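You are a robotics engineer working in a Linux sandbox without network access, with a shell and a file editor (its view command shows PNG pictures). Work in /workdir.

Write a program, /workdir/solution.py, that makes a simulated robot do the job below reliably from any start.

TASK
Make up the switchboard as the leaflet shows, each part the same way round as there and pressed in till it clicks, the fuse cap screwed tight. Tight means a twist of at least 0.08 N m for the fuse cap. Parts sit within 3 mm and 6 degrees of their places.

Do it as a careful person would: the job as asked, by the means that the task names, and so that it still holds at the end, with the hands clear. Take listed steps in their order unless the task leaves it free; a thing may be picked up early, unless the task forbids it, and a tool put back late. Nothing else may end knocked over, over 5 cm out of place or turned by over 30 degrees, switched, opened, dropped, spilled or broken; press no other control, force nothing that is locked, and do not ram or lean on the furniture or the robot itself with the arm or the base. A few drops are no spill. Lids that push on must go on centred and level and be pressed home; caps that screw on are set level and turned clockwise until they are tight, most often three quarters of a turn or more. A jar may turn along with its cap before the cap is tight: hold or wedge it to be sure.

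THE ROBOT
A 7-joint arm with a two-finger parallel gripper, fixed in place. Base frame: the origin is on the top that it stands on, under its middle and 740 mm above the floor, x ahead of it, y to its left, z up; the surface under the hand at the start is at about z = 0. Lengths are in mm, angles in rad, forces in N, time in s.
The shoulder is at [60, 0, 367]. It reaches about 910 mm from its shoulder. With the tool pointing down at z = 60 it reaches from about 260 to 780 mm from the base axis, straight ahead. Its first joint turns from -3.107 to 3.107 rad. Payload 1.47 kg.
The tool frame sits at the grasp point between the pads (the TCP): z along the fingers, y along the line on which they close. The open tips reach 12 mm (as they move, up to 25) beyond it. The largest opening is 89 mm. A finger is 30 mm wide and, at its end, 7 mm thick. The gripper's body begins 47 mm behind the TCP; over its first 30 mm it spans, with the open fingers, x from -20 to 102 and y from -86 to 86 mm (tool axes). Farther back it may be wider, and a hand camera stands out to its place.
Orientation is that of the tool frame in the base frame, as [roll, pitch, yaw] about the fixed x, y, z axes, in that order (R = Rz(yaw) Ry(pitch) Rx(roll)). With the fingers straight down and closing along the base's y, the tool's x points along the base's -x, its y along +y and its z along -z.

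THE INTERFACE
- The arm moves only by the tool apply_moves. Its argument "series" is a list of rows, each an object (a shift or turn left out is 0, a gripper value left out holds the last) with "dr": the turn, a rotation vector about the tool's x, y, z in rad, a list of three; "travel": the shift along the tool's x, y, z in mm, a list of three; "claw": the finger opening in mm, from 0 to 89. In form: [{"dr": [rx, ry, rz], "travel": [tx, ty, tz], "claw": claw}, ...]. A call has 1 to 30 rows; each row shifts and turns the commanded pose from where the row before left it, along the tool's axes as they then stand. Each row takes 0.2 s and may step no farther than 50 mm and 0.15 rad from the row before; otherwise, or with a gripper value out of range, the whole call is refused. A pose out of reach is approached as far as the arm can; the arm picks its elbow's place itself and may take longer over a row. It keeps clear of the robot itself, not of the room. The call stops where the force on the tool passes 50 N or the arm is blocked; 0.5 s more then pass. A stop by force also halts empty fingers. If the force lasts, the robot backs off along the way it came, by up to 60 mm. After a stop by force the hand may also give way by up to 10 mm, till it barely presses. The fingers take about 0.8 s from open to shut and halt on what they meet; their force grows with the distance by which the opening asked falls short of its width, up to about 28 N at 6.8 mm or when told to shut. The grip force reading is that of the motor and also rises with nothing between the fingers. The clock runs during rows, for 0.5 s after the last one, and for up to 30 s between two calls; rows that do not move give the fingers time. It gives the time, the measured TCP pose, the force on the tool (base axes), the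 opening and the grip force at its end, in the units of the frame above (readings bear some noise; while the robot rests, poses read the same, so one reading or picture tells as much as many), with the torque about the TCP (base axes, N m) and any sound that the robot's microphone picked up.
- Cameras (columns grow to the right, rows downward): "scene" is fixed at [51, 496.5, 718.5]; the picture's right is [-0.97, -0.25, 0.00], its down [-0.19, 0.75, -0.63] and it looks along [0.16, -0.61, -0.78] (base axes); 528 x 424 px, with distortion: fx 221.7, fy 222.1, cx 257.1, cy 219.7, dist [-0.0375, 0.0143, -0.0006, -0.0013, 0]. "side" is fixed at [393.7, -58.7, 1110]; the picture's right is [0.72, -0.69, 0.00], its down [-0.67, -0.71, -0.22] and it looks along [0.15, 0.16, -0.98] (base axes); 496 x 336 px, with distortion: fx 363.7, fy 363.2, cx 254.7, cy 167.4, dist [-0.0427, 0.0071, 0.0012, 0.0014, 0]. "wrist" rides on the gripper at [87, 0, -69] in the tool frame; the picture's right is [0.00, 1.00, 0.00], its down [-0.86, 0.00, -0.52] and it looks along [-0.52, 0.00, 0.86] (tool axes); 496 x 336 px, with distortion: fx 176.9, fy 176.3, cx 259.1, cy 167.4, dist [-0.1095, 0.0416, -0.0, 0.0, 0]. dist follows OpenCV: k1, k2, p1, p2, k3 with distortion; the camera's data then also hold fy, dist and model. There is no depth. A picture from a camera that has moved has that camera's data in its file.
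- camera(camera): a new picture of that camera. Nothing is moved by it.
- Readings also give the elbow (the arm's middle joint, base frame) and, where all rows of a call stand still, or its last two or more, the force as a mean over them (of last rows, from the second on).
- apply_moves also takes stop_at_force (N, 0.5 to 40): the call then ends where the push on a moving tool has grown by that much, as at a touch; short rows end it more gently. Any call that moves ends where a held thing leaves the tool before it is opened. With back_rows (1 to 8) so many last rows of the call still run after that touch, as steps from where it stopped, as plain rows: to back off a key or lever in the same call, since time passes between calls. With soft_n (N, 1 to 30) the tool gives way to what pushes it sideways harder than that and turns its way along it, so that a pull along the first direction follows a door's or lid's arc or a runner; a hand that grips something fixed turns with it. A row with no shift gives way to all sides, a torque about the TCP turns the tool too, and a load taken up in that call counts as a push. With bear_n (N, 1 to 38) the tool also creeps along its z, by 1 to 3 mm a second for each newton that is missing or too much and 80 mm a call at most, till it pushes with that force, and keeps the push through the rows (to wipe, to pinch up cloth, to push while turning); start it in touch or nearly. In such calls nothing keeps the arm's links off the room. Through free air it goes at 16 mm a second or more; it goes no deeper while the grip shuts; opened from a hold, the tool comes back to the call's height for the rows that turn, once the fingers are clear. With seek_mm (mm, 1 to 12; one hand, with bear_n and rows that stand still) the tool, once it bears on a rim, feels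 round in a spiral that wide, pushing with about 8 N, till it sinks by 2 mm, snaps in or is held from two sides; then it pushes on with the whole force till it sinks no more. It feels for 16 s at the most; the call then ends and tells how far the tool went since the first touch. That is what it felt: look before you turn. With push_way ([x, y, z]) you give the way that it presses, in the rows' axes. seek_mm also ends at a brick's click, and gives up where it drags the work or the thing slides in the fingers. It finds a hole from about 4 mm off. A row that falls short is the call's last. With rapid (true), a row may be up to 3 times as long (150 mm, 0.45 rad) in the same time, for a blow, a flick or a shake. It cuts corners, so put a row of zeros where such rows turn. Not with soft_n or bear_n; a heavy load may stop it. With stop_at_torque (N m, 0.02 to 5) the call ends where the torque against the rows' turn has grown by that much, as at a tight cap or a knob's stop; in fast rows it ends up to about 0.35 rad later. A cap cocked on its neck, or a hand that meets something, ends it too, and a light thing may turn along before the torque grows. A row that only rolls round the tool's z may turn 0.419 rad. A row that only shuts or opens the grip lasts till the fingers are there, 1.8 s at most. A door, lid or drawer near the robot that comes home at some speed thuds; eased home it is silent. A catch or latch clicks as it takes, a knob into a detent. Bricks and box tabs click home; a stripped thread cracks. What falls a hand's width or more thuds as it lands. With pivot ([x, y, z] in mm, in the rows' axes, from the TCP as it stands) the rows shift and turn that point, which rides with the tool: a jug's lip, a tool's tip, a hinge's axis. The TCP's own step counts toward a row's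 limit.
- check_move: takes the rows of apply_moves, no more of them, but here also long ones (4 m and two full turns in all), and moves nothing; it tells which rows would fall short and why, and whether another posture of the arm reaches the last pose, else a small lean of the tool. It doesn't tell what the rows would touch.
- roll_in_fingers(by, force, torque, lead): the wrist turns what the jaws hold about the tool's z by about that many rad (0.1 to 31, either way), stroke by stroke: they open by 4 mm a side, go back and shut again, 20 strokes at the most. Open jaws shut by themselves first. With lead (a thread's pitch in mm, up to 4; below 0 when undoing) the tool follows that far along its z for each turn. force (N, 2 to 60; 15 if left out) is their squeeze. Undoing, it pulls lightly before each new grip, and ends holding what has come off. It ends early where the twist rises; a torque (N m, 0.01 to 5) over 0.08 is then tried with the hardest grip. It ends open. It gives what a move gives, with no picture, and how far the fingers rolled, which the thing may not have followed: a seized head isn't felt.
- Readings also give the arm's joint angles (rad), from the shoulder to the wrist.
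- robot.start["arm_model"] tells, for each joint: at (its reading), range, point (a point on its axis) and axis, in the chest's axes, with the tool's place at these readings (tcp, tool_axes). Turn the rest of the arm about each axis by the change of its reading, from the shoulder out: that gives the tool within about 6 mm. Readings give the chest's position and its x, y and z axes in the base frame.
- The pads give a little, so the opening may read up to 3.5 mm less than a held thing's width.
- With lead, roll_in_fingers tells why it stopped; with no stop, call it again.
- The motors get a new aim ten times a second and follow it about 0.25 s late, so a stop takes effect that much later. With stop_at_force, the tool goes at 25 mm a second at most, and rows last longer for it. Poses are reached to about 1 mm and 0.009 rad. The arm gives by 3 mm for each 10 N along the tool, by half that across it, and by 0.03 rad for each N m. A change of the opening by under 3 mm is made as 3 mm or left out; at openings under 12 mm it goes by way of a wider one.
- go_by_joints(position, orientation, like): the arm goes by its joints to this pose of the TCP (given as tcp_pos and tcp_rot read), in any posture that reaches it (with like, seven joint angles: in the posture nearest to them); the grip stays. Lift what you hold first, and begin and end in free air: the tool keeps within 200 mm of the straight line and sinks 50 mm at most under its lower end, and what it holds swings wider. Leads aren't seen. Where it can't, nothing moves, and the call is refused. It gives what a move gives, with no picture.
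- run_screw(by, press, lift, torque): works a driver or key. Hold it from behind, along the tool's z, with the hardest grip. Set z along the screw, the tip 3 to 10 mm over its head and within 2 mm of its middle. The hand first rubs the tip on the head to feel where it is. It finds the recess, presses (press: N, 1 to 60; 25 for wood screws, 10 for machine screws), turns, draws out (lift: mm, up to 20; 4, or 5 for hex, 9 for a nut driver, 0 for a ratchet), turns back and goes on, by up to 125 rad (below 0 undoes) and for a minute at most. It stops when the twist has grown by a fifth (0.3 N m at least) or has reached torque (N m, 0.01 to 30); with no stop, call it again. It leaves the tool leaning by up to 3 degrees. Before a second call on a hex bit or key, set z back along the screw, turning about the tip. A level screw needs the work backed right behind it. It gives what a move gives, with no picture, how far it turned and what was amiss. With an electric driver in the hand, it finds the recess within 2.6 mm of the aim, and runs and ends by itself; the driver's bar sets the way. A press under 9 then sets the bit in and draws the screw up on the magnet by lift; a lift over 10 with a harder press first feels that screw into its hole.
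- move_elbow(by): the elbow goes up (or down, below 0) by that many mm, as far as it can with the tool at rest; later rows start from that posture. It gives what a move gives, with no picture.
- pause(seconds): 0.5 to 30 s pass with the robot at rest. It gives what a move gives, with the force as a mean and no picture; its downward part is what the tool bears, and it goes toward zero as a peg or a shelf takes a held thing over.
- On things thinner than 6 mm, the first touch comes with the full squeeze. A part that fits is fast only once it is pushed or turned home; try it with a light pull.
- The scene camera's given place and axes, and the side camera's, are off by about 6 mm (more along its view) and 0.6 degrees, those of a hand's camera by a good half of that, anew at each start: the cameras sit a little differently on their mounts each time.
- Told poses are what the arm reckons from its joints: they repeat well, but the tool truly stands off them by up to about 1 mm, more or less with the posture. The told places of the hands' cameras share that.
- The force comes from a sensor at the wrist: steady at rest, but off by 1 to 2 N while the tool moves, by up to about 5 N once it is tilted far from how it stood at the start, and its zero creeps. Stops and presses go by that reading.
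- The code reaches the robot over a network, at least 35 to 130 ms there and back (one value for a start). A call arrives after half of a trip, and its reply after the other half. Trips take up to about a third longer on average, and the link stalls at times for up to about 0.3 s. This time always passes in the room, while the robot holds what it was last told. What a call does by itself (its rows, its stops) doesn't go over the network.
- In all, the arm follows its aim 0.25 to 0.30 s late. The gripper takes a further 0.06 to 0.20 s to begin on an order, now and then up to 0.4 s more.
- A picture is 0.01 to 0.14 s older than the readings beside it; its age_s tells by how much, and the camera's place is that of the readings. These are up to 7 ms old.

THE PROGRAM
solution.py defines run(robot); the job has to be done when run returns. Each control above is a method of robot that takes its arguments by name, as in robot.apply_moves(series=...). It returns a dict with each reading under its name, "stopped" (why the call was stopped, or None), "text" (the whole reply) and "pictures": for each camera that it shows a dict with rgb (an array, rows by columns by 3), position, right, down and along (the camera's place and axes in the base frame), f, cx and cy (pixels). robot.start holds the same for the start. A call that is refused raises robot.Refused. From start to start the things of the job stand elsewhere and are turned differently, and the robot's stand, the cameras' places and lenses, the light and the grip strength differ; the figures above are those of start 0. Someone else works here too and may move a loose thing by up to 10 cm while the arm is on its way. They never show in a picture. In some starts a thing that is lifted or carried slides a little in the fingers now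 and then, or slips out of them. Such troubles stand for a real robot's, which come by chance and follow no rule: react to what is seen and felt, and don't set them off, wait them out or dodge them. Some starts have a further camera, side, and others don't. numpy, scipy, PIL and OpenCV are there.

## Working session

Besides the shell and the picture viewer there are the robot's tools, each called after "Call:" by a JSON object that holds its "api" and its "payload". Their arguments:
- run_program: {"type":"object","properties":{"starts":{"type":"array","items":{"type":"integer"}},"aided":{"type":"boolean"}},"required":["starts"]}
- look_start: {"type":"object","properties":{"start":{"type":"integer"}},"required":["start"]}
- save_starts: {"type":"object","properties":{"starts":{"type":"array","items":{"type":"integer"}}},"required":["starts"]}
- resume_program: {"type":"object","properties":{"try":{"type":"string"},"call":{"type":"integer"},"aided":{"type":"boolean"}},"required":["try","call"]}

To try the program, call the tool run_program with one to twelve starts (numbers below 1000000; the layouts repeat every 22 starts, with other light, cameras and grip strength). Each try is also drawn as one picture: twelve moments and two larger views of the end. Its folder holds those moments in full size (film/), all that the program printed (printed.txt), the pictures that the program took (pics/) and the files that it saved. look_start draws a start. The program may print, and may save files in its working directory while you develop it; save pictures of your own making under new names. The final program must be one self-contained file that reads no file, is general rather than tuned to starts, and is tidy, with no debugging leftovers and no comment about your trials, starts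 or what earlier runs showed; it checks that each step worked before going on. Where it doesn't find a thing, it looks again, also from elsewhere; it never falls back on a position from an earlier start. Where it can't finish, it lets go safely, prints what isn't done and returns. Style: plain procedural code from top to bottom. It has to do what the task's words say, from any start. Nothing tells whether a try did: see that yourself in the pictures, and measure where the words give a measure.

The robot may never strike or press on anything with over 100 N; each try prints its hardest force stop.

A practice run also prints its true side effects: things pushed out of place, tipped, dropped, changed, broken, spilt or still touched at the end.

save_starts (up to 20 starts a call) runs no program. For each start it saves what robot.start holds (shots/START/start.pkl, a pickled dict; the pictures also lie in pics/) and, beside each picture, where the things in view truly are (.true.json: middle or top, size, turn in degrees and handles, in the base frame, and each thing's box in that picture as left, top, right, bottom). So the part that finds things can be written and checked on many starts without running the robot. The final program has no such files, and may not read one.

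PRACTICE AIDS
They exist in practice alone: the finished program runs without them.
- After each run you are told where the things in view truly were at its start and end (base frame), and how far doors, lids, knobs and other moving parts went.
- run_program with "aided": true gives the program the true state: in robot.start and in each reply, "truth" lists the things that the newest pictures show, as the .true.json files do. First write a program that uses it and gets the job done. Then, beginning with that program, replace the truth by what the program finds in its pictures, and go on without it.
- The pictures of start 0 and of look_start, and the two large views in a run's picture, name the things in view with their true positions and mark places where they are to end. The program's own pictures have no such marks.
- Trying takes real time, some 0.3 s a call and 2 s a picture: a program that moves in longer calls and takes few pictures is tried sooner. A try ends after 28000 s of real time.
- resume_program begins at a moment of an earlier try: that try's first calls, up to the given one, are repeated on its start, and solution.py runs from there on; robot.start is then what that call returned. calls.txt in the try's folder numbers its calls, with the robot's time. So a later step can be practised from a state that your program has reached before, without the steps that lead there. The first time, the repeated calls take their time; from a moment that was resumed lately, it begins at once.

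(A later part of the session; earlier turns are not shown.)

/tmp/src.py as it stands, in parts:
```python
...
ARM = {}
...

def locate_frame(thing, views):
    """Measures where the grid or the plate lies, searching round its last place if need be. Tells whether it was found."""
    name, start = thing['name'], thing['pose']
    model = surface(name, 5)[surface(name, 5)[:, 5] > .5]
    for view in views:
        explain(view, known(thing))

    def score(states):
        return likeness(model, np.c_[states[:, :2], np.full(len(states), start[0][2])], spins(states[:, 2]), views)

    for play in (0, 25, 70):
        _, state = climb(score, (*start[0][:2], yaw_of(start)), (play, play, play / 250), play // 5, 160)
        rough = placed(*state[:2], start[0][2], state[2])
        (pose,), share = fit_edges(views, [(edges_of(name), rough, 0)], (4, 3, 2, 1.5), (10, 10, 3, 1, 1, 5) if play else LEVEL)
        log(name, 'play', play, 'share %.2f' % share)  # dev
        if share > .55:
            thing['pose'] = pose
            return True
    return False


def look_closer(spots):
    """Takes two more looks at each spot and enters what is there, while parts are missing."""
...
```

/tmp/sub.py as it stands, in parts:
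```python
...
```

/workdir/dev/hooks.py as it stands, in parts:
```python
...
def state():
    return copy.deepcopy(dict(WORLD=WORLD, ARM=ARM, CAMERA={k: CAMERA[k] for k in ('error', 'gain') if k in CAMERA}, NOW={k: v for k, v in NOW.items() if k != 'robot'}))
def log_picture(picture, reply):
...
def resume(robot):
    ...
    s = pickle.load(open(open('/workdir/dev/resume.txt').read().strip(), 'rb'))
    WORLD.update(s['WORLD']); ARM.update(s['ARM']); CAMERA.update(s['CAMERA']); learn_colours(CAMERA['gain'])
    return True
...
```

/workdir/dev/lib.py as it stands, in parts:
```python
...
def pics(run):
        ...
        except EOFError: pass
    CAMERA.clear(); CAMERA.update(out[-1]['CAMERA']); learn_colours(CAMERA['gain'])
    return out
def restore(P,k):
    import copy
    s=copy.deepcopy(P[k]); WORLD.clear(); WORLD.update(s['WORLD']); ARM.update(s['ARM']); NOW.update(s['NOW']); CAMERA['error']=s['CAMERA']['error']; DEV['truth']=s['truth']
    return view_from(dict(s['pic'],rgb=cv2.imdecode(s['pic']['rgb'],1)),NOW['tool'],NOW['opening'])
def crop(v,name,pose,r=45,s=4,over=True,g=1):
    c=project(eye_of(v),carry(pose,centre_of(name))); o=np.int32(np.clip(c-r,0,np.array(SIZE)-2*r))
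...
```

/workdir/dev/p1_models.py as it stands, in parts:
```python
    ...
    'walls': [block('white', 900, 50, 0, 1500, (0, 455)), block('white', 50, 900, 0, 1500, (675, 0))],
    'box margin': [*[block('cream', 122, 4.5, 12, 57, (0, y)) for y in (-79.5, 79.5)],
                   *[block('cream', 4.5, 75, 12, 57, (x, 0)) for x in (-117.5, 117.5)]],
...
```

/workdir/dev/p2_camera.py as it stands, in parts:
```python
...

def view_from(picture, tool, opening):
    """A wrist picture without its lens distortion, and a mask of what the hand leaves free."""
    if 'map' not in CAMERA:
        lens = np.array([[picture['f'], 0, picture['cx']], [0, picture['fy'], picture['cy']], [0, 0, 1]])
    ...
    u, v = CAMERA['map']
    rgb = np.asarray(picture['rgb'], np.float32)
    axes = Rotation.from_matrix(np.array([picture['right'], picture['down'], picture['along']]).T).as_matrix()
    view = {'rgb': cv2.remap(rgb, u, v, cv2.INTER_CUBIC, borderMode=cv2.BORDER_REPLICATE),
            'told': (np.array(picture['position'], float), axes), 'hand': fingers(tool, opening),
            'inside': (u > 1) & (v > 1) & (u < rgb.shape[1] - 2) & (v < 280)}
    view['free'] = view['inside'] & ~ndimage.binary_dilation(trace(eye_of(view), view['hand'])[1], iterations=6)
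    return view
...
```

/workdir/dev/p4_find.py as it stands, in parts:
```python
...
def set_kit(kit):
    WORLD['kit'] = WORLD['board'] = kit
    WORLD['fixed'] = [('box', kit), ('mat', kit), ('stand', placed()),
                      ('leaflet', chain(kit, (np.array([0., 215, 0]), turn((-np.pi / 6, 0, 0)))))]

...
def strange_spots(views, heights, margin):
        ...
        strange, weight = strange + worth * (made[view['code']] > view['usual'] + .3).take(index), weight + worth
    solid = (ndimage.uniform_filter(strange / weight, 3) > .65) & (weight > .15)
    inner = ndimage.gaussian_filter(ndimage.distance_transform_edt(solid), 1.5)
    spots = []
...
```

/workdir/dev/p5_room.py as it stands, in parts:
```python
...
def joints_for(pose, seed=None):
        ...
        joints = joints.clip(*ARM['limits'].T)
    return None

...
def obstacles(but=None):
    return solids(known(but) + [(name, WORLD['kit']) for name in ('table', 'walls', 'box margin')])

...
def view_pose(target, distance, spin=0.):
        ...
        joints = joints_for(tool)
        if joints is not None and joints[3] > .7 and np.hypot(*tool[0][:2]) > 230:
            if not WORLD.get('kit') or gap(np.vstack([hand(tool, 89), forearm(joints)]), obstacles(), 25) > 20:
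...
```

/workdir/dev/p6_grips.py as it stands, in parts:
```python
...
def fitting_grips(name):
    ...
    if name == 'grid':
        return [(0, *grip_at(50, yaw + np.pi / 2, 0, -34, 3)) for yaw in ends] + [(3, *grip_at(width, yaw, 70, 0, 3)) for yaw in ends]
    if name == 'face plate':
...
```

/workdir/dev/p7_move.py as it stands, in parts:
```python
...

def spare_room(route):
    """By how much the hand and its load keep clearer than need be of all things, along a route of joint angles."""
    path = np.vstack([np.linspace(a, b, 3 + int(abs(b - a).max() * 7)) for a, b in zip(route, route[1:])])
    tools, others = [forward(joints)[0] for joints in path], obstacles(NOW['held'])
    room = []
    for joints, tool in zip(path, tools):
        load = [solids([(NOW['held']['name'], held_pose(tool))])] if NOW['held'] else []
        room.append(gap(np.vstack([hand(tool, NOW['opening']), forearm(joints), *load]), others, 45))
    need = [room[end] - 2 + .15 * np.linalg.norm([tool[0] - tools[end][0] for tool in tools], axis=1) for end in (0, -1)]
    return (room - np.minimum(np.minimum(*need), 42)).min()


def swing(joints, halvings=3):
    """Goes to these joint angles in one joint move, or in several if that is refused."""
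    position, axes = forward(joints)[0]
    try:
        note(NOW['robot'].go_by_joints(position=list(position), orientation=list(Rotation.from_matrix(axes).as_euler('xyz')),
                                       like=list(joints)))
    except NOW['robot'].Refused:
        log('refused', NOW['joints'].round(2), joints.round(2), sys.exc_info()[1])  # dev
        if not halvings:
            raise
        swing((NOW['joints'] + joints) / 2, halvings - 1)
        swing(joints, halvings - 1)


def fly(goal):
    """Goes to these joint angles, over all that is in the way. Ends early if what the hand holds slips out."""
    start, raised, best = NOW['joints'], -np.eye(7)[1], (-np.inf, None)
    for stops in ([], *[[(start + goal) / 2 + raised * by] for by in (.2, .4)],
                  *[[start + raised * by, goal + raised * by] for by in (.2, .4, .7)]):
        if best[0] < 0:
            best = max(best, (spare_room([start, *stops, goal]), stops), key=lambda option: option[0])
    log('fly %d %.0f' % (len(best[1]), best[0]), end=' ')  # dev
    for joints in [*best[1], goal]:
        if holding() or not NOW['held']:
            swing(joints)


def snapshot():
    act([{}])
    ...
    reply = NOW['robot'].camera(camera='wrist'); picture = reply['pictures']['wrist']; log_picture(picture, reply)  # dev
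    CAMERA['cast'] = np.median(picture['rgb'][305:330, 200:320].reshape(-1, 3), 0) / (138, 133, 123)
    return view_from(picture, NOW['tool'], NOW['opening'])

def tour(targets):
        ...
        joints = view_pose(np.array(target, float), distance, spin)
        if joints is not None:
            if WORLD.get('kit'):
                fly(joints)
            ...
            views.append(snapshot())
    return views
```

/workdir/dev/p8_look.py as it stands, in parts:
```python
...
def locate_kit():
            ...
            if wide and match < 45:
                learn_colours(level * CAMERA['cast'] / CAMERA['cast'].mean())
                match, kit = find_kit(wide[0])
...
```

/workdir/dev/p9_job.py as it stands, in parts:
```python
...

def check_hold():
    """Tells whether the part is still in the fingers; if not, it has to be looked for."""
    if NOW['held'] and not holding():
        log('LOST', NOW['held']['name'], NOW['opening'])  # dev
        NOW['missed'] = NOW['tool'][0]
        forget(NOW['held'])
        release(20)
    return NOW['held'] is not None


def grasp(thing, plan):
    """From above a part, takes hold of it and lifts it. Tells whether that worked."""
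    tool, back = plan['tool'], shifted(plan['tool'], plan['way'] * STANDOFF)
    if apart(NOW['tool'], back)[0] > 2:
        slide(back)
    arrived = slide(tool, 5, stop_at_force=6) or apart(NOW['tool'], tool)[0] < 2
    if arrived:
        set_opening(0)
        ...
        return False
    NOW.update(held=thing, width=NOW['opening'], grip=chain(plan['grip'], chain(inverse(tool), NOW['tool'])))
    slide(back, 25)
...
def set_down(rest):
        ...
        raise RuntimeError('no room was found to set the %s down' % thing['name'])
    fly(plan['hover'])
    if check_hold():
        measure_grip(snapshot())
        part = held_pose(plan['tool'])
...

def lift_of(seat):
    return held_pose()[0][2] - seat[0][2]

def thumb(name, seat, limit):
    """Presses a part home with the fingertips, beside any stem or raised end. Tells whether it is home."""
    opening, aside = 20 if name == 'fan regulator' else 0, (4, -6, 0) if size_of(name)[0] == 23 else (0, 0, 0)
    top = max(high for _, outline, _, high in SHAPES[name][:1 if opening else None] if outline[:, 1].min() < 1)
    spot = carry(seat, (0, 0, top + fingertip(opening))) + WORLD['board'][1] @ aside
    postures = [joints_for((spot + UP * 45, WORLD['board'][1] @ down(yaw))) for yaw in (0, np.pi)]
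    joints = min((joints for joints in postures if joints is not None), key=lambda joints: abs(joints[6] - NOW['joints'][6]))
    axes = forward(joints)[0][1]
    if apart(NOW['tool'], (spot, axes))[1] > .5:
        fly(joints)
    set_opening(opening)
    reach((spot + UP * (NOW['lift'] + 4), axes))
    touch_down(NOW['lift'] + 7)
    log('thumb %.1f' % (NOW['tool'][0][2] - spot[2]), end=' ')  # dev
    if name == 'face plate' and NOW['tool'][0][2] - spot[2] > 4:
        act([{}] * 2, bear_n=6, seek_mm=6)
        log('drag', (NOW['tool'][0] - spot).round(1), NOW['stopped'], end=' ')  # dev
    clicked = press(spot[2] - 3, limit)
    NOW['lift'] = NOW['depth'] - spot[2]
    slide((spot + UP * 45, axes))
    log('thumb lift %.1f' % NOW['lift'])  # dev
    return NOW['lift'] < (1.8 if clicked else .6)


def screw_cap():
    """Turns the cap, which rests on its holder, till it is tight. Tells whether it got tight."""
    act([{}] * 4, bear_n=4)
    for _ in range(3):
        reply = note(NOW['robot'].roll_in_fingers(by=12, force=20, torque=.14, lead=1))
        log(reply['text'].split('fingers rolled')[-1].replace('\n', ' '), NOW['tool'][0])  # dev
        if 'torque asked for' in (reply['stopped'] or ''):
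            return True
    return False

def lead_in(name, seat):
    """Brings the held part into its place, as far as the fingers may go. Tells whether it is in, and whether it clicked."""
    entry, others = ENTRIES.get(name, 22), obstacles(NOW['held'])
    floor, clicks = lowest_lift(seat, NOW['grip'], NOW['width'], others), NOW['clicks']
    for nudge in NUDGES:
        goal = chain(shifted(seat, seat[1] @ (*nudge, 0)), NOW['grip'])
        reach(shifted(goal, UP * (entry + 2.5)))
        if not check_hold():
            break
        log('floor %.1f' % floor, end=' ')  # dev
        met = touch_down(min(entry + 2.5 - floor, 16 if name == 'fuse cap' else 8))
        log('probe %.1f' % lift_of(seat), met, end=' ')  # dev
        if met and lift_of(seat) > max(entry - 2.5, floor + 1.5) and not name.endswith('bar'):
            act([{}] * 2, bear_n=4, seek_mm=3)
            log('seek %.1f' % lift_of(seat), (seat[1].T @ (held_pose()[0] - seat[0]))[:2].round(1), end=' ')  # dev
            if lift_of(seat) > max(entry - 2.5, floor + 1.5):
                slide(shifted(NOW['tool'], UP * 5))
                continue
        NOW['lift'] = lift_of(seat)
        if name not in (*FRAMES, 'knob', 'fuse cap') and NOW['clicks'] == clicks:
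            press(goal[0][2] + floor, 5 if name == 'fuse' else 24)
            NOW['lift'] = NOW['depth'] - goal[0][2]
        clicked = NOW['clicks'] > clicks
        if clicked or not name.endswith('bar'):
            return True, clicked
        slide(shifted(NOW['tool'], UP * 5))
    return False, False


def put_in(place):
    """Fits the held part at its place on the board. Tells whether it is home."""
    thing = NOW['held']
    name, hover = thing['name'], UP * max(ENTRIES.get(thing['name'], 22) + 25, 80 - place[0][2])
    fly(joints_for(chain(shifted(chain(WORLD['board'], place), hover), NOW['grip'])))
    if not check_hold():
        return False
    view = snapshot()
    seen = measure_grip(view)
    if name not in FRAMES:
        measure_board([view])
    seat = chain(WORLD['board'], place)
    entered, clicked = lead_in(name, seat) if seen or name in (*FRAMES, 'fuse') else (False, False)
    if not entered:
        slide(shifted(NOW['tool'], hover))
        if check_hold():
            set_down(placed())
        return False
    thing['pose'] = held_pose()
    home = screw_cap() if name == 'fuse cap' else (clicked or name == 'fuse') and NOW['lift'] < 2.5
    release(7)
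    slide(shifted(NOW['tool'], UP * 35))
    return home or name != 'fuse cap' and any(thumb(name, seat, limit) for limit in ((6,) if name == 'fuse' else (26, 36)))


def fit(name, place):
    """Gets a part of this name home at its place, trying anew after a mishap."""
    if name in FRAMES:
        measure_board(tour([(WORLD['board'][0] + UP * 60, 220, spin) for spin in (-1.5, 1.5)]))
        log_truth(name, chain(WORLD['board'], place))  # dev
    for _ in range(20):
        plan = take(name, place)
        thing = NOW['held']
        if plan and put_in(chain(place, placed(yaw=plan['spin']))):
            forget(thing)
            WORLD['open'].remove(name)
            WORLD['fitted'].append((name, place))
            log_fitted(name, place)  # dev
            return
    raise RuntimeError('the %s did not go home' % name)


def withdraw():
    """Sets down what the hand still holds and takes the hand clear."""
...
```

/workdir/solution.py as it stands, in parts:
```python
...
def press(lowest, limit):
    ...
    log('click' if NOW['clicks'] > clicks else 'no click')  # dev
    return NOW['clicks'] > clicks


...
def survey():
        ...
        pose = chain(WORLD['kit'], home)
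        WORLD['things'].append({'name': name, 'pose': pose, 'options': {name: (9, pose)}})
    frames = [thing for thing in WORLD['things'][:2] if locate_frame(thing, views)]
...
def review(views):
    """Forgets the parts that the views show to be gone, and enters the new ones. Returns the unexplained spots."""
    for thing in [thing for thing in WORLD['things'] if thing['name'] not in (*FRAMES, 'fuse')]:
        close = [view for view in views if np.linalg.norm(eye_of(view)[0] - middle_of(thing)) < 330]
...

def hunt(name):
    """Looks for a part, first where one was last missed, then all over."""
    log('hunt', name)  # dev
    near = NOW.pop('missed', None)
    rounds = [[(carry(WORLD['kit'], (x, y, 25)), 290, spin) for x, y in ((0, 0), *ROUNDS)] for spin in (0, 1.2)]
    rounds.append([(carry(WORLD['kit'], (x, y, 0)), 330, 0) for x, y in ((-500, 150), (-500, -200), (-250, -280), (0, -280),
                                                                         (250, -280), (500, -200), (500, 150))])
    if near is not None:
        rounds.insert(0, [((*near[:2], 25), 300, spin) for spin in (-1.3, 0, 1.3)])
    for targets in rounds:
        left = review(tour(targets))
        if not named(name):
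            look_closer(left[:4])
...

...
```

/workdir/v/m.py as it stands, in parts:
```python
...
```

```bash
cd /workdir; cp -r dev /tmp/dev_bak6; cat > dev/k4.py <<'E'
from lib import *
P=pics('022_start39'); ims=[]
for k in (21,22,23,24,27,29):
    v=restore(P,k); ims.append(u8(v))
print([ (t['name'],t['centre'],t['yaw'],t['tilt'],t['foot_top_z']) for t in P[22]['truth'] if 'grid' in t['name']])
print(P[21]['NOW'].keys(), WORLD['kit'])
sheet(ims,3,'v/a.png')
E
python3 dev/k4.py; grep -n -B2 -A3 'left the tool' runs/022_start39/calls.txt | cut -c1-300
```

```text
[('grey grid', [497.0, 65.0, 41.0], -37.0, 19, [10.0, 71.0])]
dict_keys(['held', 'clicks', 'tool', 'joints', 'force', 'opening', 'stopped', 'width', 'grip', 'lift', 'depth']) (array([ 4.98066432e+02, -1.26107151e+02,  6.36462769e-05]), array([[ 7.04939535e-01,  7.09267405e-01,  8.25464307e-07],
       [-7.09267405e-01,  7.04939535e-01,  1.34168855e-08],
       [-5.72386265e-07, -5.94933020e-07,  1.00000000e+00]]))
```

View /workdir/v/a.png

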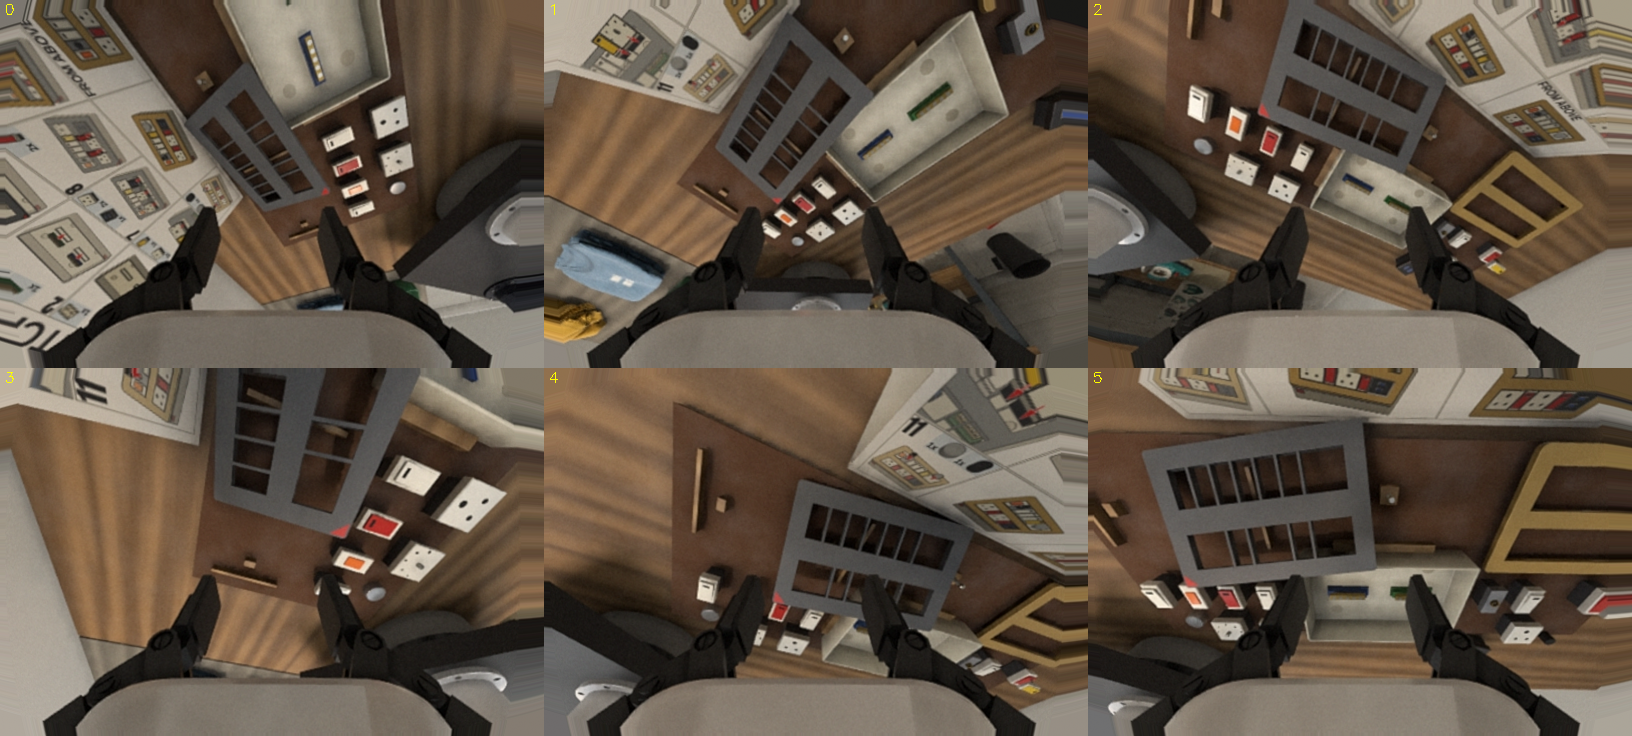

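```bash
cd /workdir; cat > /tmp/e1.py <<'E'
exec(open('/tmp/sub.py').read())
between('p8_look','def locate_frame','def look_closer','''def locate_frame(thing, views):
    """Measures where the grid or the plate lies, searching round its last place if need be. Tells whether it was found."""
    name, rough, heights = thing['name'], thing['pose'], height_map(known(thing))
    level = placed(yaw=yaw_of(rough))[1]
    for view in views:
        explain(view, known(thing))
    for scatter in (0, 30, 70):
        if scatter:
            spots = thing['pose'][0] + RANDOM.normal(size=(6, 3)) * scatter
            close = best_views(views, thing['pose'][0], 3)
            _, rough = max((settle(name, close, heights, spot, level, (30, 30, .15, .15, .2), 14, 9) for spot in spots),
                           key=lambda found: found[0])
        play = (10, 10, 5, 5, 5, 5) if scatter or tilt_of(rough) > .02 else LEVEL
        (pose,), share = fit_edges(views, [(edges_of(name), rough, 0)], (4, 3, 2, 1.5), play)
        log(name, 'scatter', scatter, 'share %.2f' % share)  # dev
        if share > .55:
            thing['pose'] = pose
            return True
    return False


''')
E
python3 /tmp/e1.py; cat > dev/k4.py <<'E'
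from lib import *
P=pics('022_start39'); ims=[]
for ks,st in (((21,22,23),(-150,100)),((21,22,23),(-100,60)),((21,22,23),(-255,127)),((21,22,23),(0,0)),((22,),(-200,120))):
    vs=[restore(P,k) for k in ks]; restore(P,21)
    th={'name':'grid','pose':chain(WORLD['kit'],placed(*st,80))}; WORLD['things'].append(th)
    t=time.time(); ok=locate_frame(th,vs); print(ok,middle_of(th).round(1),np.degrees([yaw_of(th['pose']),tilt_of(th['pose'])]).round(1),time.time()-t)
    im=u8(vs[-1]).copy(); draw(vs[-1],'grid',th['pose'],im); ims.append(im)
    p=fitting_plan(th,placed(0,0,52)); print(p and p['cost'])
sheet(ims,3,'v/a.png')
E
OMP_NUM_THREADS=1 python3 dev/k4.py
```

```text
grid scatter 0 share 0.20
grid scatter 30 share 0.92
True [497.6  62.8  40.4] [-37.3  18.7] 2.161454200744629
-0.21148889190031483
grid scatter 0 share 0.22
grid scatter 30 share 0.91
True [497.6  62.8  40.4] [-37.3  18.7] 2.060833692550659
-0.2114940174560677
grid scatter 0 share 0.25
grid scatter 30 share 0.40
grid scatter 70 share 0.91
True [497.6  62.8  40.4] [-37.3  18.7] 3.902575969696045
-0.21149346535006286
grid scatter 0 share 0.39
grid scatter 30 share 0.92
True [497.6  62.8  40.3] [-37.3  18.7] 1.7269251346588135
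-0.21135587765076297
grid scatter 0 share 0.23
grid scatter 30 share 0.96
True [497.5  62.5  41.2] [-37.2  18.9] 1.1534230709075928
-0.21164411085687856
```

```bash
cd /workdir; cat > dev/k5.py <<'E'
from lib import *
for f in sorted(glob.glob('/workdir/runs/0[12][892]_*/pics.pkl')):
    p=pickle.load(open(f,'rb')); im=cv2.imdecode(p['pic']['rgb'],1)
    print(f.split('/')[-2][4:],np.percentile(im.mean(2),(5,50,99)).round(),end=' | ')
E
python3 dev/k5.py
```

```text
Traceback (most recent call last):
  File "/workdir/dev/k5.py", line 3, in <module>
    p=pickle.load(open(f,'rb')); im=cv2.imdecode(p['pic']['rgb'],1)
                                                 ~^^^^^^^
TypeError: list indices must be integers or slices, not str
```

```bash
cd /workdir; cat > dev/k5.py <<'E'
from lib import *
for f in sorted(glob.glob('/workdir/runs/0[12][892]_*/pics.pkl')):
    p=pickle.load(open(f,'rb'))
    if not isinstance(p,dict) or 'pic' not in p: continue
    im=cv2.imdecode(p['pic']['rgb'],1)
    print(f.split('/')[-2][4:],np.percentile(im.mean(2),(5,50,99)).round(),end=' | ')
E
python3 dev/k5.py
```

```text
start1 [ 30. 118. 211.] | start11 [ 31. 118. 194.] | start13 [ 34. 130. 248.] | start3 [ 25.  99. 161.] | start5 [ 33. 129. 236.] | start9 [ 32. 124. 239.] | start22 [ 26. 114. 219.] | start23 [ 25.  93. 172.] | start25 [ 37. 126. 212.] | start27 [ 26.  99. 178.] | start28 [ 27. 111. 197.] | start30 [ 29. 129. 233.] | start31 [ 29. 120. 225.] | start33 [ 34. 127. 200.] | start34 [ 41. 150. 249.] | start35 [ 29. 119. 217.] | start40 [ 32. 120. 220.] | start43 [ 28. 114. 250.] | start24 [ 26. 105. 198.] | start26 [ 30. 113. 210.] | start29 [ 29. 115. 218.] | start32 [ 24. 101. 201.] | start34 [ 41. 150. 249.] | start35 [ 29. 119. 217.] | start36 [ 5. 39. 82.] | start37 [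 30. 117. 206.] | start38 [ 24.  99. 179.] | start39 [ 25. 103. 184.] | start41 [ 29. 112. 193.] | start42 [ 37. 138. 250.] | 
```

```bash
cd /workdir; cat > /tmp/e2.py <<'E'
exec(open('/tmp/sub.py').read())
# dim light
between('p2_camera',"    if 'map' not in CAMERA:","    axes = Rotation","""    rgb = np.asarray(picture['rgb'], np.float32)
    if 'map' not in CAMERA:
        learn_camera(picture, rgb)
    u, v = CAMERA['map']
    rgb = rgb * CAMERA['boost'] + CAMERA['black']
""")
sub('p2_camera','def view_from(','''def learn_camera(picture, rgb):
    """Notes the lens, how far dim pictures must be brightened, and the colour cast on the hand's grey body."""
    lens = np.array([[picture['f'], 0, picture['cx']], [0, picture['fy'], picture['cy']], [0, 0, 1]])
    ideal = np.array([[picture['f'], 0, SIZE[0] / 2], [0, picture['f'], SIZE[1] / 2], [0, 0, 1]])
    shadows, middle = np.percentile(rgb.mean(2), (5, 50)).tolist()
    boost = max(1., 75 / (middle - shadows))
    black = max(0., 24 - shadows * boost)
    cast = (np.median(rgb[305:330, 200:320].reshape(-1, 3), 0) * boost + black) / (138, 133, 123)
    CAMERA.update(f=picture['f'], boost=boost, black=black, cast=cast / cast.mean(),
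                  map=cv2.initUndistortRectifyMap(lens, np.array(picture['dist'], float), None, ideal, SIZE, cv2.CV_32FC1))


def view_from(''')
sub('p7_move',"    CAMERA['cast'] = np.median(picture['rgb'][305:330, 200:320].reshape(-1, 3), 0) / (138, 133, 123)\n","")
sub('p8_look',"learn_colours(level * CAMERA['cast'] / CAMERA['cast'].mean())","learn_colours(level * CAMERA['cast'])")
sub('hooks',"('error', 'gain') if k in CAMERA","('error', 'gain', 'boost', 'black') if k in CAMERA")
sub('hooks',"WORLD.update(s['WORLD']); ARM.update(s['ARM']); CAMERA.update(s['CAMERA']);","snapshot(); WORLD.update(s['WORLD']); ARM.update(s['ARM']); CAMERA.update(boost=1, black=0); CAMERA.update(s['CAMERA']);")
sub('lib',"    CAMERA.clear(); CAMERA.update(out[-1]['CAMERA']); learn_colours(CAMERA['gain'])","    CAMERA.clear(); learn_camera(out[0]['pic'],np.float32(cv2.imdecode(out[0]['pic']['rgb'],1))); CAMERA.update(out[-1]['CAMERA']); learn_colours(CAMERA.get('gain',np.ones(3)))")
# places where no part can lie
sub('p4_find',"    solid = (ndimage.uniform_filter(strange / weight, 3) > .65) & (weight > .15)\n","""    possible = (y < np.where(abs(x) < 260, 207, 330)) & (np.hypot(points[..., 0], points[..., 1]) > 140)
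    solid = (ndimage.uniform_filter(strange / weight, 3) > .65) & (weight > .15) & possible
""")
sub('p1_models',"    'box margin':","    'easel': [block('white', 215, 70, -60, 315, (0, 70))],\n    'box margin':")
sub('p4_find',"""    WORLD['fixed'] = [('box', kit), ('mat', kit), ('stand', placed()),
                      ('leaflet', chain(kit, (np.array([0., 215, 0]), turn((-np.pi / 6, 0, 0)))))]""","""    leaflet = chain(kit, (np.array([0., 215, 0]), turn((-np.pi / 6, 0, 0))))
    WORLD['fixed'] = [('box', kit), ('mat', kit), ('stand', placed()), ('leaflet', leaflet)]
    WORLD['bounds'] = [('table', kit), ('walls', kit), ('box margin', kit), ('easel', leaflet)]""")
sub('p5_room',"solids(known(but) + [(name, WORLD['kit']) for name in ('table', 'walls', 'box margin')])","solids(known(but) + WORLD['bounds'])")
sub('hooks',"learn_colours(CAMERA['gain'])","learn_colours(CAMERA['gain']); board = WORLD['board']; set_kit(WORLD['kit']); WORLD['board'] = board")
sub('lib',"DEV['truth']=s['truth']\n","DEV['truth']=s['truth']\n    if 'kit' in WORLD: b=WORLD['board']; set_kit(WORLD['kit']); WORLD['board']=b\n")
between('p5_room',"        if joints is not None and joints[3] > .7","    return None","""        if joints is None or not .7 < joints[3] < 2.8 or gap(hand(tool, 89), solids([('stand', placed())]), 45) < 40:
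            continue
        if 'kit' not in WORLD or gap(np.vstack([hand(tool, 89), forearm(joints)]), obstacles(), 25) > 20:
            return joints
""")
# flights
between('p7_move','def spare_room','def snapshot','''def spare_room(route):
    """Whether the hand and its load stay clear of all things along a route of joint angles, and by how much more than need be."""
    path = np.vstack([np.linspace(a, b, 3 + int(abs(b - a).max() * 7)) for a, b in zip(route, route[1:])])
    tools, others = [forward(joints)[0] for joints in path], obstacles(NOW['held'])
    room = []
    for joints, tool in zip(path, tools):
        load = [solids([(NOW['held']['name'], held_pose(tool))])] if NOW['held'] else []
        room.append(gap(np.vstack([hand(tool, NOW['opening']), forearm(joints), *load]), others, 45))
    need = [room[end] - 2 + .15 * np.linalg.norm([tool[0] - tools[end][0] for tool in tools], axis=1) for end in (0, -1)]
    return min(room) > min(room[0], room[-1], 10) - 3, (room - np.minimum(np.minimum(*need), 42)).min()


def swing(joints, halvings=3):
    """Goes to these joint angles in one joint move; where that is refused, in shorter ones or straight."""
    position, axes = forward(joints)[0]
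    try:
        note(NOW['robot'].go_by_joints(position=list(position), orientation=list(Rotation.from_matrix(axes).as_euler('xyz')),
                                       like=list(joints)))
    except NOW['robot'].Refused:
        log('refused', NOW['joints'].round(2), joints.round(2), sys.exc_info()[1])  # dev
        if not halvings:
            slide((position, axes), 20, stop_at_force=10)
        elif swing((NOW['joints'] + joints) / 2, halvings - 1):
            swing(joints, halvings - 1)
    return not NOW['stopped'] and apart(NOW['tool'], (position, axes))[0] < 10


def fly(goal):
    """Goes to these joint angles, over all that is in the way. Tells whether it got there."""
    start, raised, best = NOW['joints'], -np.eye(7)[1], ((False, -np.inf), None)
    for stops in ([], *[[(start + goal) / 2 + raised * by] for by in (.2, .4)],
                  *[[start + raised * by, goal + raised * by] for by in (.2, .4, .7)]):
        if best[0] < (True, 0):
            best = max(best, (spare_room([start, *stops, goal]), stops), key=lambda option: option[0])
    (clear, _), stops = best
    log('fly %d %.0f%s' % (len(stops), best[0][1], '' if clear else ' UNSAFE'), end=' ')  # dev
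    for joints in [*stops, goal]:
        arrived = clear and swing(joints)
        if NOW['stopped']:
            break
    return arrived


''')
between('p7_move',"        if joints is not None:\n            if WORLD.get('kit')","    return views","""        if joints is not None and (fly if 'kit' in WORLD else swing)(joints):
            views.append(snapshot())
""")
sub('p6_grips',"[(0, *grip_at(50, yaw + np.pi / 2, 0, -34, 3)) for yaw in ends] + [(3, *grip_at(width, yaw, 70, 0, 3)) for yaw in ends]","""[*[(1 + row / 34, *grip_at(50, yaw + np.pi / 2, 0, row, 3)) for yaw in ends for row in (-34, 34)],
                *[(3, *grip_at(width, yaw, 70, 0, 3)) for yaw in ends]]""")
E
python3 /tmp/e2.py; grep -n "stopped" dev/p7_move.py; grep -h -o '\[stop: [^]]*\]' runs/0{18,19,22}*/log.txt | cut -c1-100 | sort | uniq -c | sort -rn | head -20
```

```text
11:               stopped=reply['stopped'], clicks=NOW['clicks'] + any(sound in reply['text'] for sound in ('snap', 'click')))
30:    return not NOW['stopped'] and apart(NOW['tool'], goal)[0] < 3
44:    return bool(NOW['stopped'])
96:    return not NOW['stopped'] and apart(NOW['tool'], (position, axes))[0] < 10
110:        if NOW['stopped']:
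     17 [stop: the twist at the wrist rose to the torque asked for]
      5 [stop: the held thing left the tool; the commanded pose is now the measured one]
      2 [stop: the force on the tool passed its limit at 50 N (the readings are from after the stop); the co
      1 [stop: the arm was blocked; the commanded pose is now the measured one]
      1 [stop: the arm was blocked (hand on something outside); the commanded pose is now the measured one]
      1 [stop: stopped in row 3: the held thing left the tool; the commanded pose is now the measured one]
      1 [stop: stopped in row 3: the arm was blocked (hand on something outside); the commanded pose is now 
```

```bash
cd /workdir; grep -B2 -A2 'arm was blocked' runs/0{18,19,22}*/log.txt | cut -c1-330
```

```text
runs/019_start35/log.txt-    moved 0.3 1.2° t85 true light switch e[2.5 0.7] yaw -5 tilt 85 foot -2
runs/019_start35/log.txt-grasp True [0.4 0.2 0.7] 44.9 of 45.0
runs/019_start35/log.txt:fly 1 -4 [stop: the arm was blocked (hand on something outside); the commanded pose is now the measured one] #39 grip 0.66 0.70  [-1.   1.1  1. ] [-0.  1. -0.] set down [ 0.4 -0.2 -0.4] stopped in row 9: the force on the tool changed by as much as was asked; the commanded pose now lies on the row's line,
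runs/019_start35/log.txt:[stop: stopped in row 3: the arm was blocked (hand on something outside); the commanded pose is now the measured one] #40 inspect light switch {'light switch': 1.81, 'bell push': 1.78, 'power switch': 1.78}
runs/019_start35/log.txt-    moved 1.0 0.1° t0 true light switch e[-0.8  0.1] yaw 0 tilt 0 foot 12
runs/019_start35/log.txt-take light switch fit cost -0.0 lean 0 open 62
runs/019_start35/log.txt:fly 2 -10 [stop: the arm was blocked; the commanded pose is now the measured one] #41 inspect light switch {'light switch': 1.68, 'bell push': 1.57, 'power switch': 1.59}
runs/019_start35/log.txt-    moved 1.2 0.1° t0 true light switch e[-0.1 -0.9] yaw 0 tilt 0 foot 12
runs/019_start35/log.txt-grasp True [-0.1  0.8  1. ] 45.2 of 45.0
```

```bash
cd /workdir; cat > /tmp/e3.py <<'E'
exec(open('/tmp/sub.py').read())
sub('p7_move',"        if NOW['stopped']:\n            break\n    return arrived","        if NOW['stopped'] or NOW['held'] and not holding():\n            return False\n    return arrived")
sub('p8_look','def look_closer','''def find_frame(thing):
    """Looks round the last place of the grid or the plate, from several sides, till it is found."""
    spot = thing['pose'][0]
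    for distance, spins_to_try in ((320, (-1.2, 0, 1.2)), (420, (-.6, .6, 1.8)), (260, (-1.8, -.3, .9))):
        views = tour([(spot, distance, spin) for spin in spins_to_try])
        if views and locate_frame(thing, views):
            return True
    raise RuntimeError('the %s was not found' % thing['name'])


def look_closer''')
between('p8_look','def hunt','def inspect','''def hunt(name):
    """Looks all over the table for a part."""
    log('hunt', name)  # dev
    rounds = [[(carry(WORLD['kit'], (x, y, 25)), 290, spin) for x, y in ((0, 0), *ROUNDS)] for spin in (0, 1.2)]
    rounds.append([(carry(WORLD['kit'], (x, y, 0)), 330, 0) for x, y in OUTSKIRTS])
    for targets in rounds:
        left = review(tour(targets))
        if not named(name):
            look_closer(left[:4])
        if named(name):
            return
    raise RuntimeError('the %s was not found' % name)


''')
sub('p8_look',"LEVEL = ","OUTSKIRTS = ((-500, 150), (-500, -200), (-250, -280), (0, -280), (250, -280), (500, -200), (500, 150))\nLEVEL = ")
sub('p8_look',"locate_frame(thing, tour([(before[0], 320, spin) for spin in (-1, 1)]))","find_frame(thing)")
sub('p8_look',"""    if name == 'fuse' and tilt_of(before) < .1:
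        pose, share = align(views, name, before, (2, 2, .01, .3, .3, .01))""","""    if thing.get('lodged'):
        pose, share = align(views, name, before, (2, 2, .01, .3, .3, .01))""")
sub('p8_look',"'options': {name: (9, pose)}})","'options': {name: (9, pose)}, 'lodged': name == 'fuse'})")
sub('p8_look',"if thing['name'] not in (*FRAMES, 'fuse')]:","if thing['name'] not in FRAMES and not thing.get('lodged')]:")
sub('p8_look',"NOW['missed'] = before[0]","NOW['missed'] = before")
between('p9_job','def check_hold','def grasp','''def check_hold():
    """Tells whether the part is still in the fingers; if not, it has to be looked for."""
    thing = NOW['held']
    if thing and not holding():
        log('LOST', thing['name'], NOW['opening'], carry(inverse(WORLD['kit']), held_pose()[0]).round())  # dev
        NOW['missed'] = thing['pose'] = placed(*held_pose()[0][:2], 20, yaw_of(held_pose()))
        if thing['name'] not in FRAMES:
            forget(thing)
        release(20)
    return NOW['held'] is not None


''')
sub('p9_job',"""    if apart(NOW['tool'], back)[0] > 2:
        slide(back)
    arrived = slide(tool, 5, stop_at_force=6) or apart(NOW['tool'], tool)[0] < 2
""","""    arrived = apart(NOW['tool'], back)[0] < 2 or slide(back)
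    arrived = arrived and (slide(tool, 5, stop_at_force=6) or apart(NOW['tool'], tool)[0] < 2)
""")
sub('p9_job',"    NOW.update(held=thing,","    thing.update(lodged=False, pressed=False)\n    NOW.update(held=thing,")
sub('p9_job',"""    fly(plan['hover'])
    if check_hold():
        measure_grip""","""    arrived = fly(plan['hover'])
    if check_hold():
        if not arrived:
            raise RuntimeError('no way was found to set the %s down' % thing['name'])
        measure_grip""")
sub('p9_job',"""    fly(plan['hover'])
    set_opening(plan['opening'])
""","""    if not fly(plan['hover']):
        thing.setdefault('tried', []).append(plan['tool'])
        return None
    set_opening(plan['opening'])
""")
between('p9_job','def thumb','def screw_cap','''def thumb(name, seat, limit):
    """Feels for a part in its place and presses it with the fingertips, beside any stem or raised end. Tells whether it is home."""
    opening, aside = 20 if name == 'fan regulator' else 0, (4, -6, 0) if size_of(name)[0] == 23 else (0, 0, 0)
    top = max(high for _, outline, _, high in SHAPES[name][:1 if opening else None] if outline[:, 1].min() < 1)
    spot = carry(seat, (0, 0, top + fingertip(opening))) + WORLD['board'][1] @ aside
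    postures = [joints_for((spot + UP * 45, WORLD['board'][1] @ down(yaw))) for yaw in (0, np.pi)]
    joints = min((joints for joints in postures if joints is not None), key=lambda joints: abs(joints[6] - NOW['joints'][6]))
    hover = forward(joints)[0]
    if (apart(NOW['tool'], hover)[0] > 80 or apart(NOW['tool'], hover)[1] > .5) and not fly(joints):
        return False
    set_opening(opening)
    reach((spot + UP * (NOW['lift'] + 4), hover[1]))
    met = touch_down(NOW['lift'] + 9)
    NOW['lift'] = NOW['tool'][0][2] - spot[2]
    log('thumb %.1f' % NOW['lift'], end=' ')  # dev
    if met and NOW['lift'] < entry_of(name) + 2:
        if name == 'face plate' and NOW['lift'] > 4:
            act([{}] * 2, bear_n=6, seek_mm=6)
            log('drag', (NOW['tool'][0] - spot).round(1), NOW['stopped'], end=' ')  # dev
        press(spot[2] - 3, limit)
        NOW['lift'] = NOW['depth'] - spot[2]
    slide(hover)
    log('thumb lift %.1f' % NOW['lift'])  # dev
    return -2.8 < NOW['lift'] < (3 if NOW['clicks'] or name == 'fuse' else .6)


def press_home(name, seat):
    """Presses a part that lies in its place, harder if need be. Tells whether it is home."""
    return any(NOW['lift'] > -2.8 and thumb(name, seat, limit) for limit in ((6,) if name == 'fuse' else (26, 36)))


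''')
sub('p9_job',"def lift_of(seat):","def entry_of(name):\n    return ENTRIES.get(name, 22)\n\n\ndef lift_of(seat):")
sub('p9_job',"entry, others = ENTRIES.get(name, 22),","entry, others = entry_of(name),")
between('p9_job','def put_in','def withdraw','''def put_in(place):
    """Fits the held part at its place on the board. Tells whether it is home."""
    thing = NOW['held']
    name, hover = thing['name'], UP * max(entry_of(thing['name']) + 25, 80 - place[0][2])
    entered = fly(joints_for(chain(shifted(chain(WORLD['board'], place), hover), NOW['grip'])))
    if not check_hold():
        return False
    if entered:
        view = snapshot()
        entered = measure_grip(view) or name in (*FRAMES, 'fuse')
        if name not in FRAMES:
            measure_board([view])
    seat = chain(WORLD['board'], place)
    if not (entered and lead_in(name, seat)):
        if check_hold():
            slide(shifted(NOW['tool'], hover))
            set_down(placed())
        return False
    home = screw_cap() if name == 'fuse cap' else (NOW['clicks'] or name == 'fuse') and NOW['lift'] < 2.5
    release(7)
    slide(shifted(NOW['tool'], UP * 35))
    home = home or name != 'fuse cap' and press_home(name, seat)
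    thing.update(pose=shifted(seat, UP * max(NOW['lift'], 0)), lodged=True)
    if home:
        forget(thing)
    return home


def fell_in(name, place):
    """Looks round for a part that has gone missing. Tells whether it fell into its place and was pressed home there."""
    last, seat = NOW.pop('missed'), chain(WORLD['board'], place)
    log('missed', name)  # dev
    if name in FRAMES:
        thing, = named(name)
        find_frame(thing)
        distance, angle = apart(thing['pose'], shifted(seat, UP * np.clip((thing['pose'][0] - seat[0])[2], 0, 14)))
        inside = distance < (5 if name == 'face plate' else 2) and angle < .1
    else:
        look_closer(review(tour([((*last[0][:2], 25), 300, spin) for spin in (-1.3, 0, 1.3)]))[:3])
        inside = len(named(name)) < WORLD['open'].count(name) and np.hypot(*(last[0] - seat[0])[:2]) < 40
    NOW['lift'] = entry_of(name) + 5
    home = inside and name != 'fuse cap' and not name.endswith('bar') and press_home(name, seat)
    if home and name in FRAMES:
        forget(thing)
    return home


def fit(name, place):
    """Gets a part of this name home at its place, trying anew after a mishap."""
    if name in FRAMES:
        measure_board(tour([(WORLD['board'][0] + UP * 60, 220, spin) for spin in (-1.5, 1.5)]))
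        log_truth(name, chain(WORLD['board'], place))  # dev
    NOW['clicks'] = 0
    for _ in range(20):
        plan = take(name, place)
        if plan and put_in(chain(place, placed(yaw=plan['spin']))) or 'missed' in NOW and fell_in(name, place):
            WORLD['open'].remove(name)
            WORLD['fitted'].append((name, place))
            log_fitted(name, place)  # dev
            return
    raise RuntimeError('the %s did not go home' % name)


''')
between('p9_job','def lead_in','def put_in','''def lead_in(name, seat):
    """Brings the held part into its place, as far as the fingers may go. Tells whether it is in."""
    entry, floor = entry_of(name), lowest_lift(seat, NOW['grip'], NOW['width'], obstacles(NOW['held']))
    for nudge in NUDGES:
        goal = chain(shifted(seat, seat[1] @ (*nudge, 0)), NOW['grip'])
        reach(shifted(goal, UP * (entry + 2.5)))
        NOW['clicks'] = 0
        log('floor %.1f' % floor, end=' ')  # dev
        met = holding() and touch_down(min(entry + 2.5 - floor, 16 if name == 'fuse cap' else 8))
        log('probe %.1f' % lift_of(seat), met, end=' ')  # dev
        if not holding():
            return False
        if met and lift_of(seat) > max(entry - 2.5, floor + 1.5) and not name.endswith('bar'):
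            act([{}] * 2, bear_n=4, seek_mm=3)
            log('seek %.1f' % lift_of(seat), (seat[1].T @ (held_pose()[0] - seat[0]))[:2].round(1), end=' ')  # dev
            if lift_of(seat) > max(entry - 2.5, floor + 1.5):
                slide(shifted(NOW['tool'], UP * 5))
                continue
        NOW['lift'] = lift_of(seat)
        if name not in (*FRAMES, 'knob', 'fuse cap') and not NOW['clicks']:
            press(goal[0][2] + floor, 5 if name == 'fuse' else 24)
            NOW['lift'] = NOW['depth'] - goal[0][2]
        if NOW['clicks'] or not name.endswith('bar'):
            return True
        slide(shifted(NOW['tool'], UP * 5))
    return False


''')
sub('p9_job',"    thing.update(lodged=False, pressed=False)\n","    thing['lodged'] = False\n")
sub('p7_move',"""till a click, the force limit or the lowest height. Tells whether it clicked.\"\"\"""","""till a click, the force limit or the lowest height.\"\"\"""")
sub('p7_move',"    return NOW['clicks'] > clicks\n","")
E
python3 /tmp/e3.py; python3 dev/build.py; python3 -m pyflakes solution.py 2>/dev/null | head; sed -n '/^def set_down/,/^def take/p' dev/p9_job.py
```

```text
1791 lines
def set_down(rest):
    """Sets the held part on a free spot, in this rest."""
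    thing = NOW['held']
    plan = set_down_plan(thing, NOW['grip'], NOW['width'], rest, free_spots(thing), obstacles(thing), .3)
    if plan is None:
        raise RuntimeError('no room was found to set the %s down' % thing['name'])
    arrived = fly(plan['hover'])
    if check_hold():
        if not arrived:
            raise RuntimeError('no way was found to set the %s down' % thing['name'])
        measure_grip(snapshot())
        part = held_pose(plan['tool'])
        height = carry(part, corners_in(thing['name']))[:, 2].min() - carry(plan['part'], corners_in(thing['name']))[:, 2].min()
        slide(shifted(plan['tool'], UP * (6 - min(height, 0))))
        touch_down(14 - min(height, 0))
        log('set down', (NOW['tool'][0] - plan['tool'][0]).round(1), NOW['stopped'])  # dev
        part = held_pose()
        thing['pose'] = placed(*part[0][:2], plan['ground'], yaw_of(part)) if tilt_of(part) < .65 else part
        release(14)
        slide(shifted(NOW['tool'], plan['way'] * STANDOFF))
        inspect(thing, [snapshot()])


def take(name, place):
```

```bash
cd /workdir; for d in runs/0{18,19,22}_*; do awk '/^== 18 /,0' $d/log.txt | grep -E 'probe|rad' | sed -E 's/.*floor/floor/; s/\[stop: the twist at the wrist rose to the torque asked for\]/T/' | tr '\n' ' ' | cut -c1-330; echo; done | grep . 
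```

```text
floor -1.5 probe 3.2 True : 12.008 strokes: 5 [431.8 247.2 106.9] 
floor -1.0 probe 2.5 True : 12.008 strokes: 5 [481.6 -59.3 106.6] 
floor 0.0 probe 3.4 True : 12.008 strokes: 6 [ 297.8 -280.4  104.4] 
floor -0.5 probe 2.5 True : 12.008 strokes: 5 [480.6 -59.7 104.7] 
floor 0.0 probe 2.5 True : 12.008 strokes: 5 [431.9 247.7 104.3] 
floor -0.5 probe 2.6 True : 12.008 strokes: 6 [408.9  12.1 103.6] 
floor 0.0 probe 3.4 True : 12.008 strokes: 6 [ 298.1 -281.3  104.5] 
floor -1.0 probe 2.9 True : 12.008 strokes: 5 [480.8 -59.7 105.5] 
floor -1.5 probe 3.2 True : 12.008 strokes: 5 [443.4 -23.7 105.1] 
floor -0.5 probe 3.0 True : 12.008 strokes: 5 [431.1 296.8 106.3] 
floor -0.5 probe 2.5 True : 12.008 strokes: 5 [480.6 -59.5 104.8] 
floor -0.5 probe 3.1 True : 12.008 strokes: 5 [480.6 -60.  105.4] 
floor -1.5 probe 2.4 True : 12.008 strokes: 5 [481.1 -59.3 105.7] 
floor -1.5 probe 2.4 True : 12.008 strokes: 7 [480.7 -59.7 104.4] 
floor -0.5 probe 2.4 True : 12.008 strokes: 7 [480.6 -59.4 105. ] 
floor -0.5 probe 3.0 True : 12.008 strokes: 5 [481.3 -58.3 105.1] 
floor -1.0 probe 2.8 True : 12.008 strokes: 5 [483.  -58.9 106.4] 
```

```bash
cd /workdir; for d in runs/022_start{24,26,29,35,37,38,41}; do awk '/^== 18 /,0' $d/log.txt | tail -6 | cut -c1-400; echo; done; grep -i -m3 'roll_in' runs/022_start24/calls.txt | cut -c1-400
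```

```text
grasp True [-0.5  0.2 -0.4] 18.9 of 18.8
fly 1 1 #107 grip 0.70 0.73  [-1.6  0.3  1.5] [-0.  2. -0.] board 0.76 [1.  0.5] -0.10 floor -0.5 probe 2.5 True : 12.008 strokes: 5 [480.6 -59.5 104.8]
[stop: the twist at the wrist rose to the torque asked for] : 0.349 strokes: 2 stopped: the twist at the wrist rose to the torque asked for [481.  -59.5 104.9]
#108      true fuse holder e[-0.4  0.1] yaw -0 tilt 0 foot 43

END t=1158 real 2596

grasp True [-0.4  0.8 -0.6] 18.8 of 18.8
fly 1 2 #101 grip 0.74 0.76  [-1.1  0.1  1.5] [ 0.  3. -0.] board 0.71 [ 1.4 -0. ] -0.53 floor -0.5 probe 3.1 True : 12.008 strokes: 5 [480.6 -60.  105.4]
[stop: the twist at the wrist rose to the torque asked for] : 0.367 strokes: 2 stopped: the twist at the wrist rose to the torque asked for [480.7 -60.2 105.1]
#102      true fuse holder e[0.7 0.2] yaw -1 tilt 1 foot 43

END t=1058 real 2406

grasp True [ 0.4 -0.2  0.3] 18.8 of 18.8
fly 1 2 #149 grip 0.78 0.79  [0.6 0.4 0.5] [-0.  2.  0.] board 0.75 [1.4 0.2] -0.22 floor -1.5 probe 2.4 True : 12.008 strokes: 5 [481.1 -59.3 105.7]
[stop: the twist at the wrist rose to the torque asked for] : 1.955 strokes: 3 stopped: the twist at the wrist rose to the torque asked for [481.2 -59.2 105.1]
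#150      true fuse holder e[0.6 0.1] yaw -0 tilt 0 foot 43

END t=1383 real 2972

grasp True [-0.6  0.3 -0.7] 18.9 of 18.8
fly 1 2 #102 grip 0.72 0.75  [-0.8  0.5  0.8] [ 0.  2. -0.] board 0.75 [1.4 0.2] -0.08 floor -1.5 probe 2.4 True : 12.008 strokes: 7 [480.7 -59.7 104.4]
[stop: the twist at the wrist rose to the torque asked for] : 0.349 strokes: 2 stopped: the twist at the wrist rose to the torque asked for [480.8 -59.9 103.9]
#103      true fuse holder e[0.1 0.3] yaw 180 tilt 1 foot 43

END t=1190 real 2710

grasp True [ 0.7 -0.2 -0.4] 18.9 of 18.8
fly 1 2 #91 grip 0.68 0.72  [-1.4  0.2  2. ] [0. 2. 0.] board 0.72 [0.9 0. ] -0.02 floor -0.5 probe 2.4 True : 12.008 strokes: 7 [480.6 -59.4 105. ]
[stop: the twist at the wrist rose to the torque asked for] : 0.017 strokes: 2 stopped: the twist at the wrist rose to the torque asked for [480.7 -59.3 104.7]
#92      true fuse holder e[ 0.4 -0.6] yaw -0 tilt 0 foot 43

END t=1019 real 2562

grasp True [-0.3  0.6 -0.2] 18.7 of 18.8
fly 2 2 #110 grip 0.76 0.78  [-0.8 -0.9  1.1] [ 0.  2. -0.] board 0.63 [1.3 0.8] -0.21 floor -0.5 probe 3.0 True : 12.008 strokes: 5 [481.3 -58.3 105.1]
[stop: the twist at the wrist rose to the torque asked for] : 0.349 strokes: 2 stopped: the twist at the wrist rose to the torque asked for [481.  -57.5 104.7]
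#111      true fuse holder e[1.7 1.4] yaw -0 tilt 0 foot 43

END t=1178 real 2426

grasp True [-0.1  0.4  0.1] 18.8 of 18.8
fly 1 0 #96 grip 0.63 0.69  [-1.4  0.1  1.5] [ 0.  2. -0.] board 0.73 [0.7 0.2] -0.36 floor -1.0 probe 2.8 True : 12.008 strokes: 5 [483.  -58.9 106.4]
[stop: the twist at the wrist rose to the torque asked for] : 0.349 strokes: 2 stopped: the twist at the wrist rose to the torque asked for [483.1 -58.9 106.2]
#97      true fuse holder e[1.4 0.6] yaw -0 tilt 0 foot 43

END t=1025 real 2134

764 1132.2 s roll_in_fingers
765 1152.7 s roll_in_fingers
```

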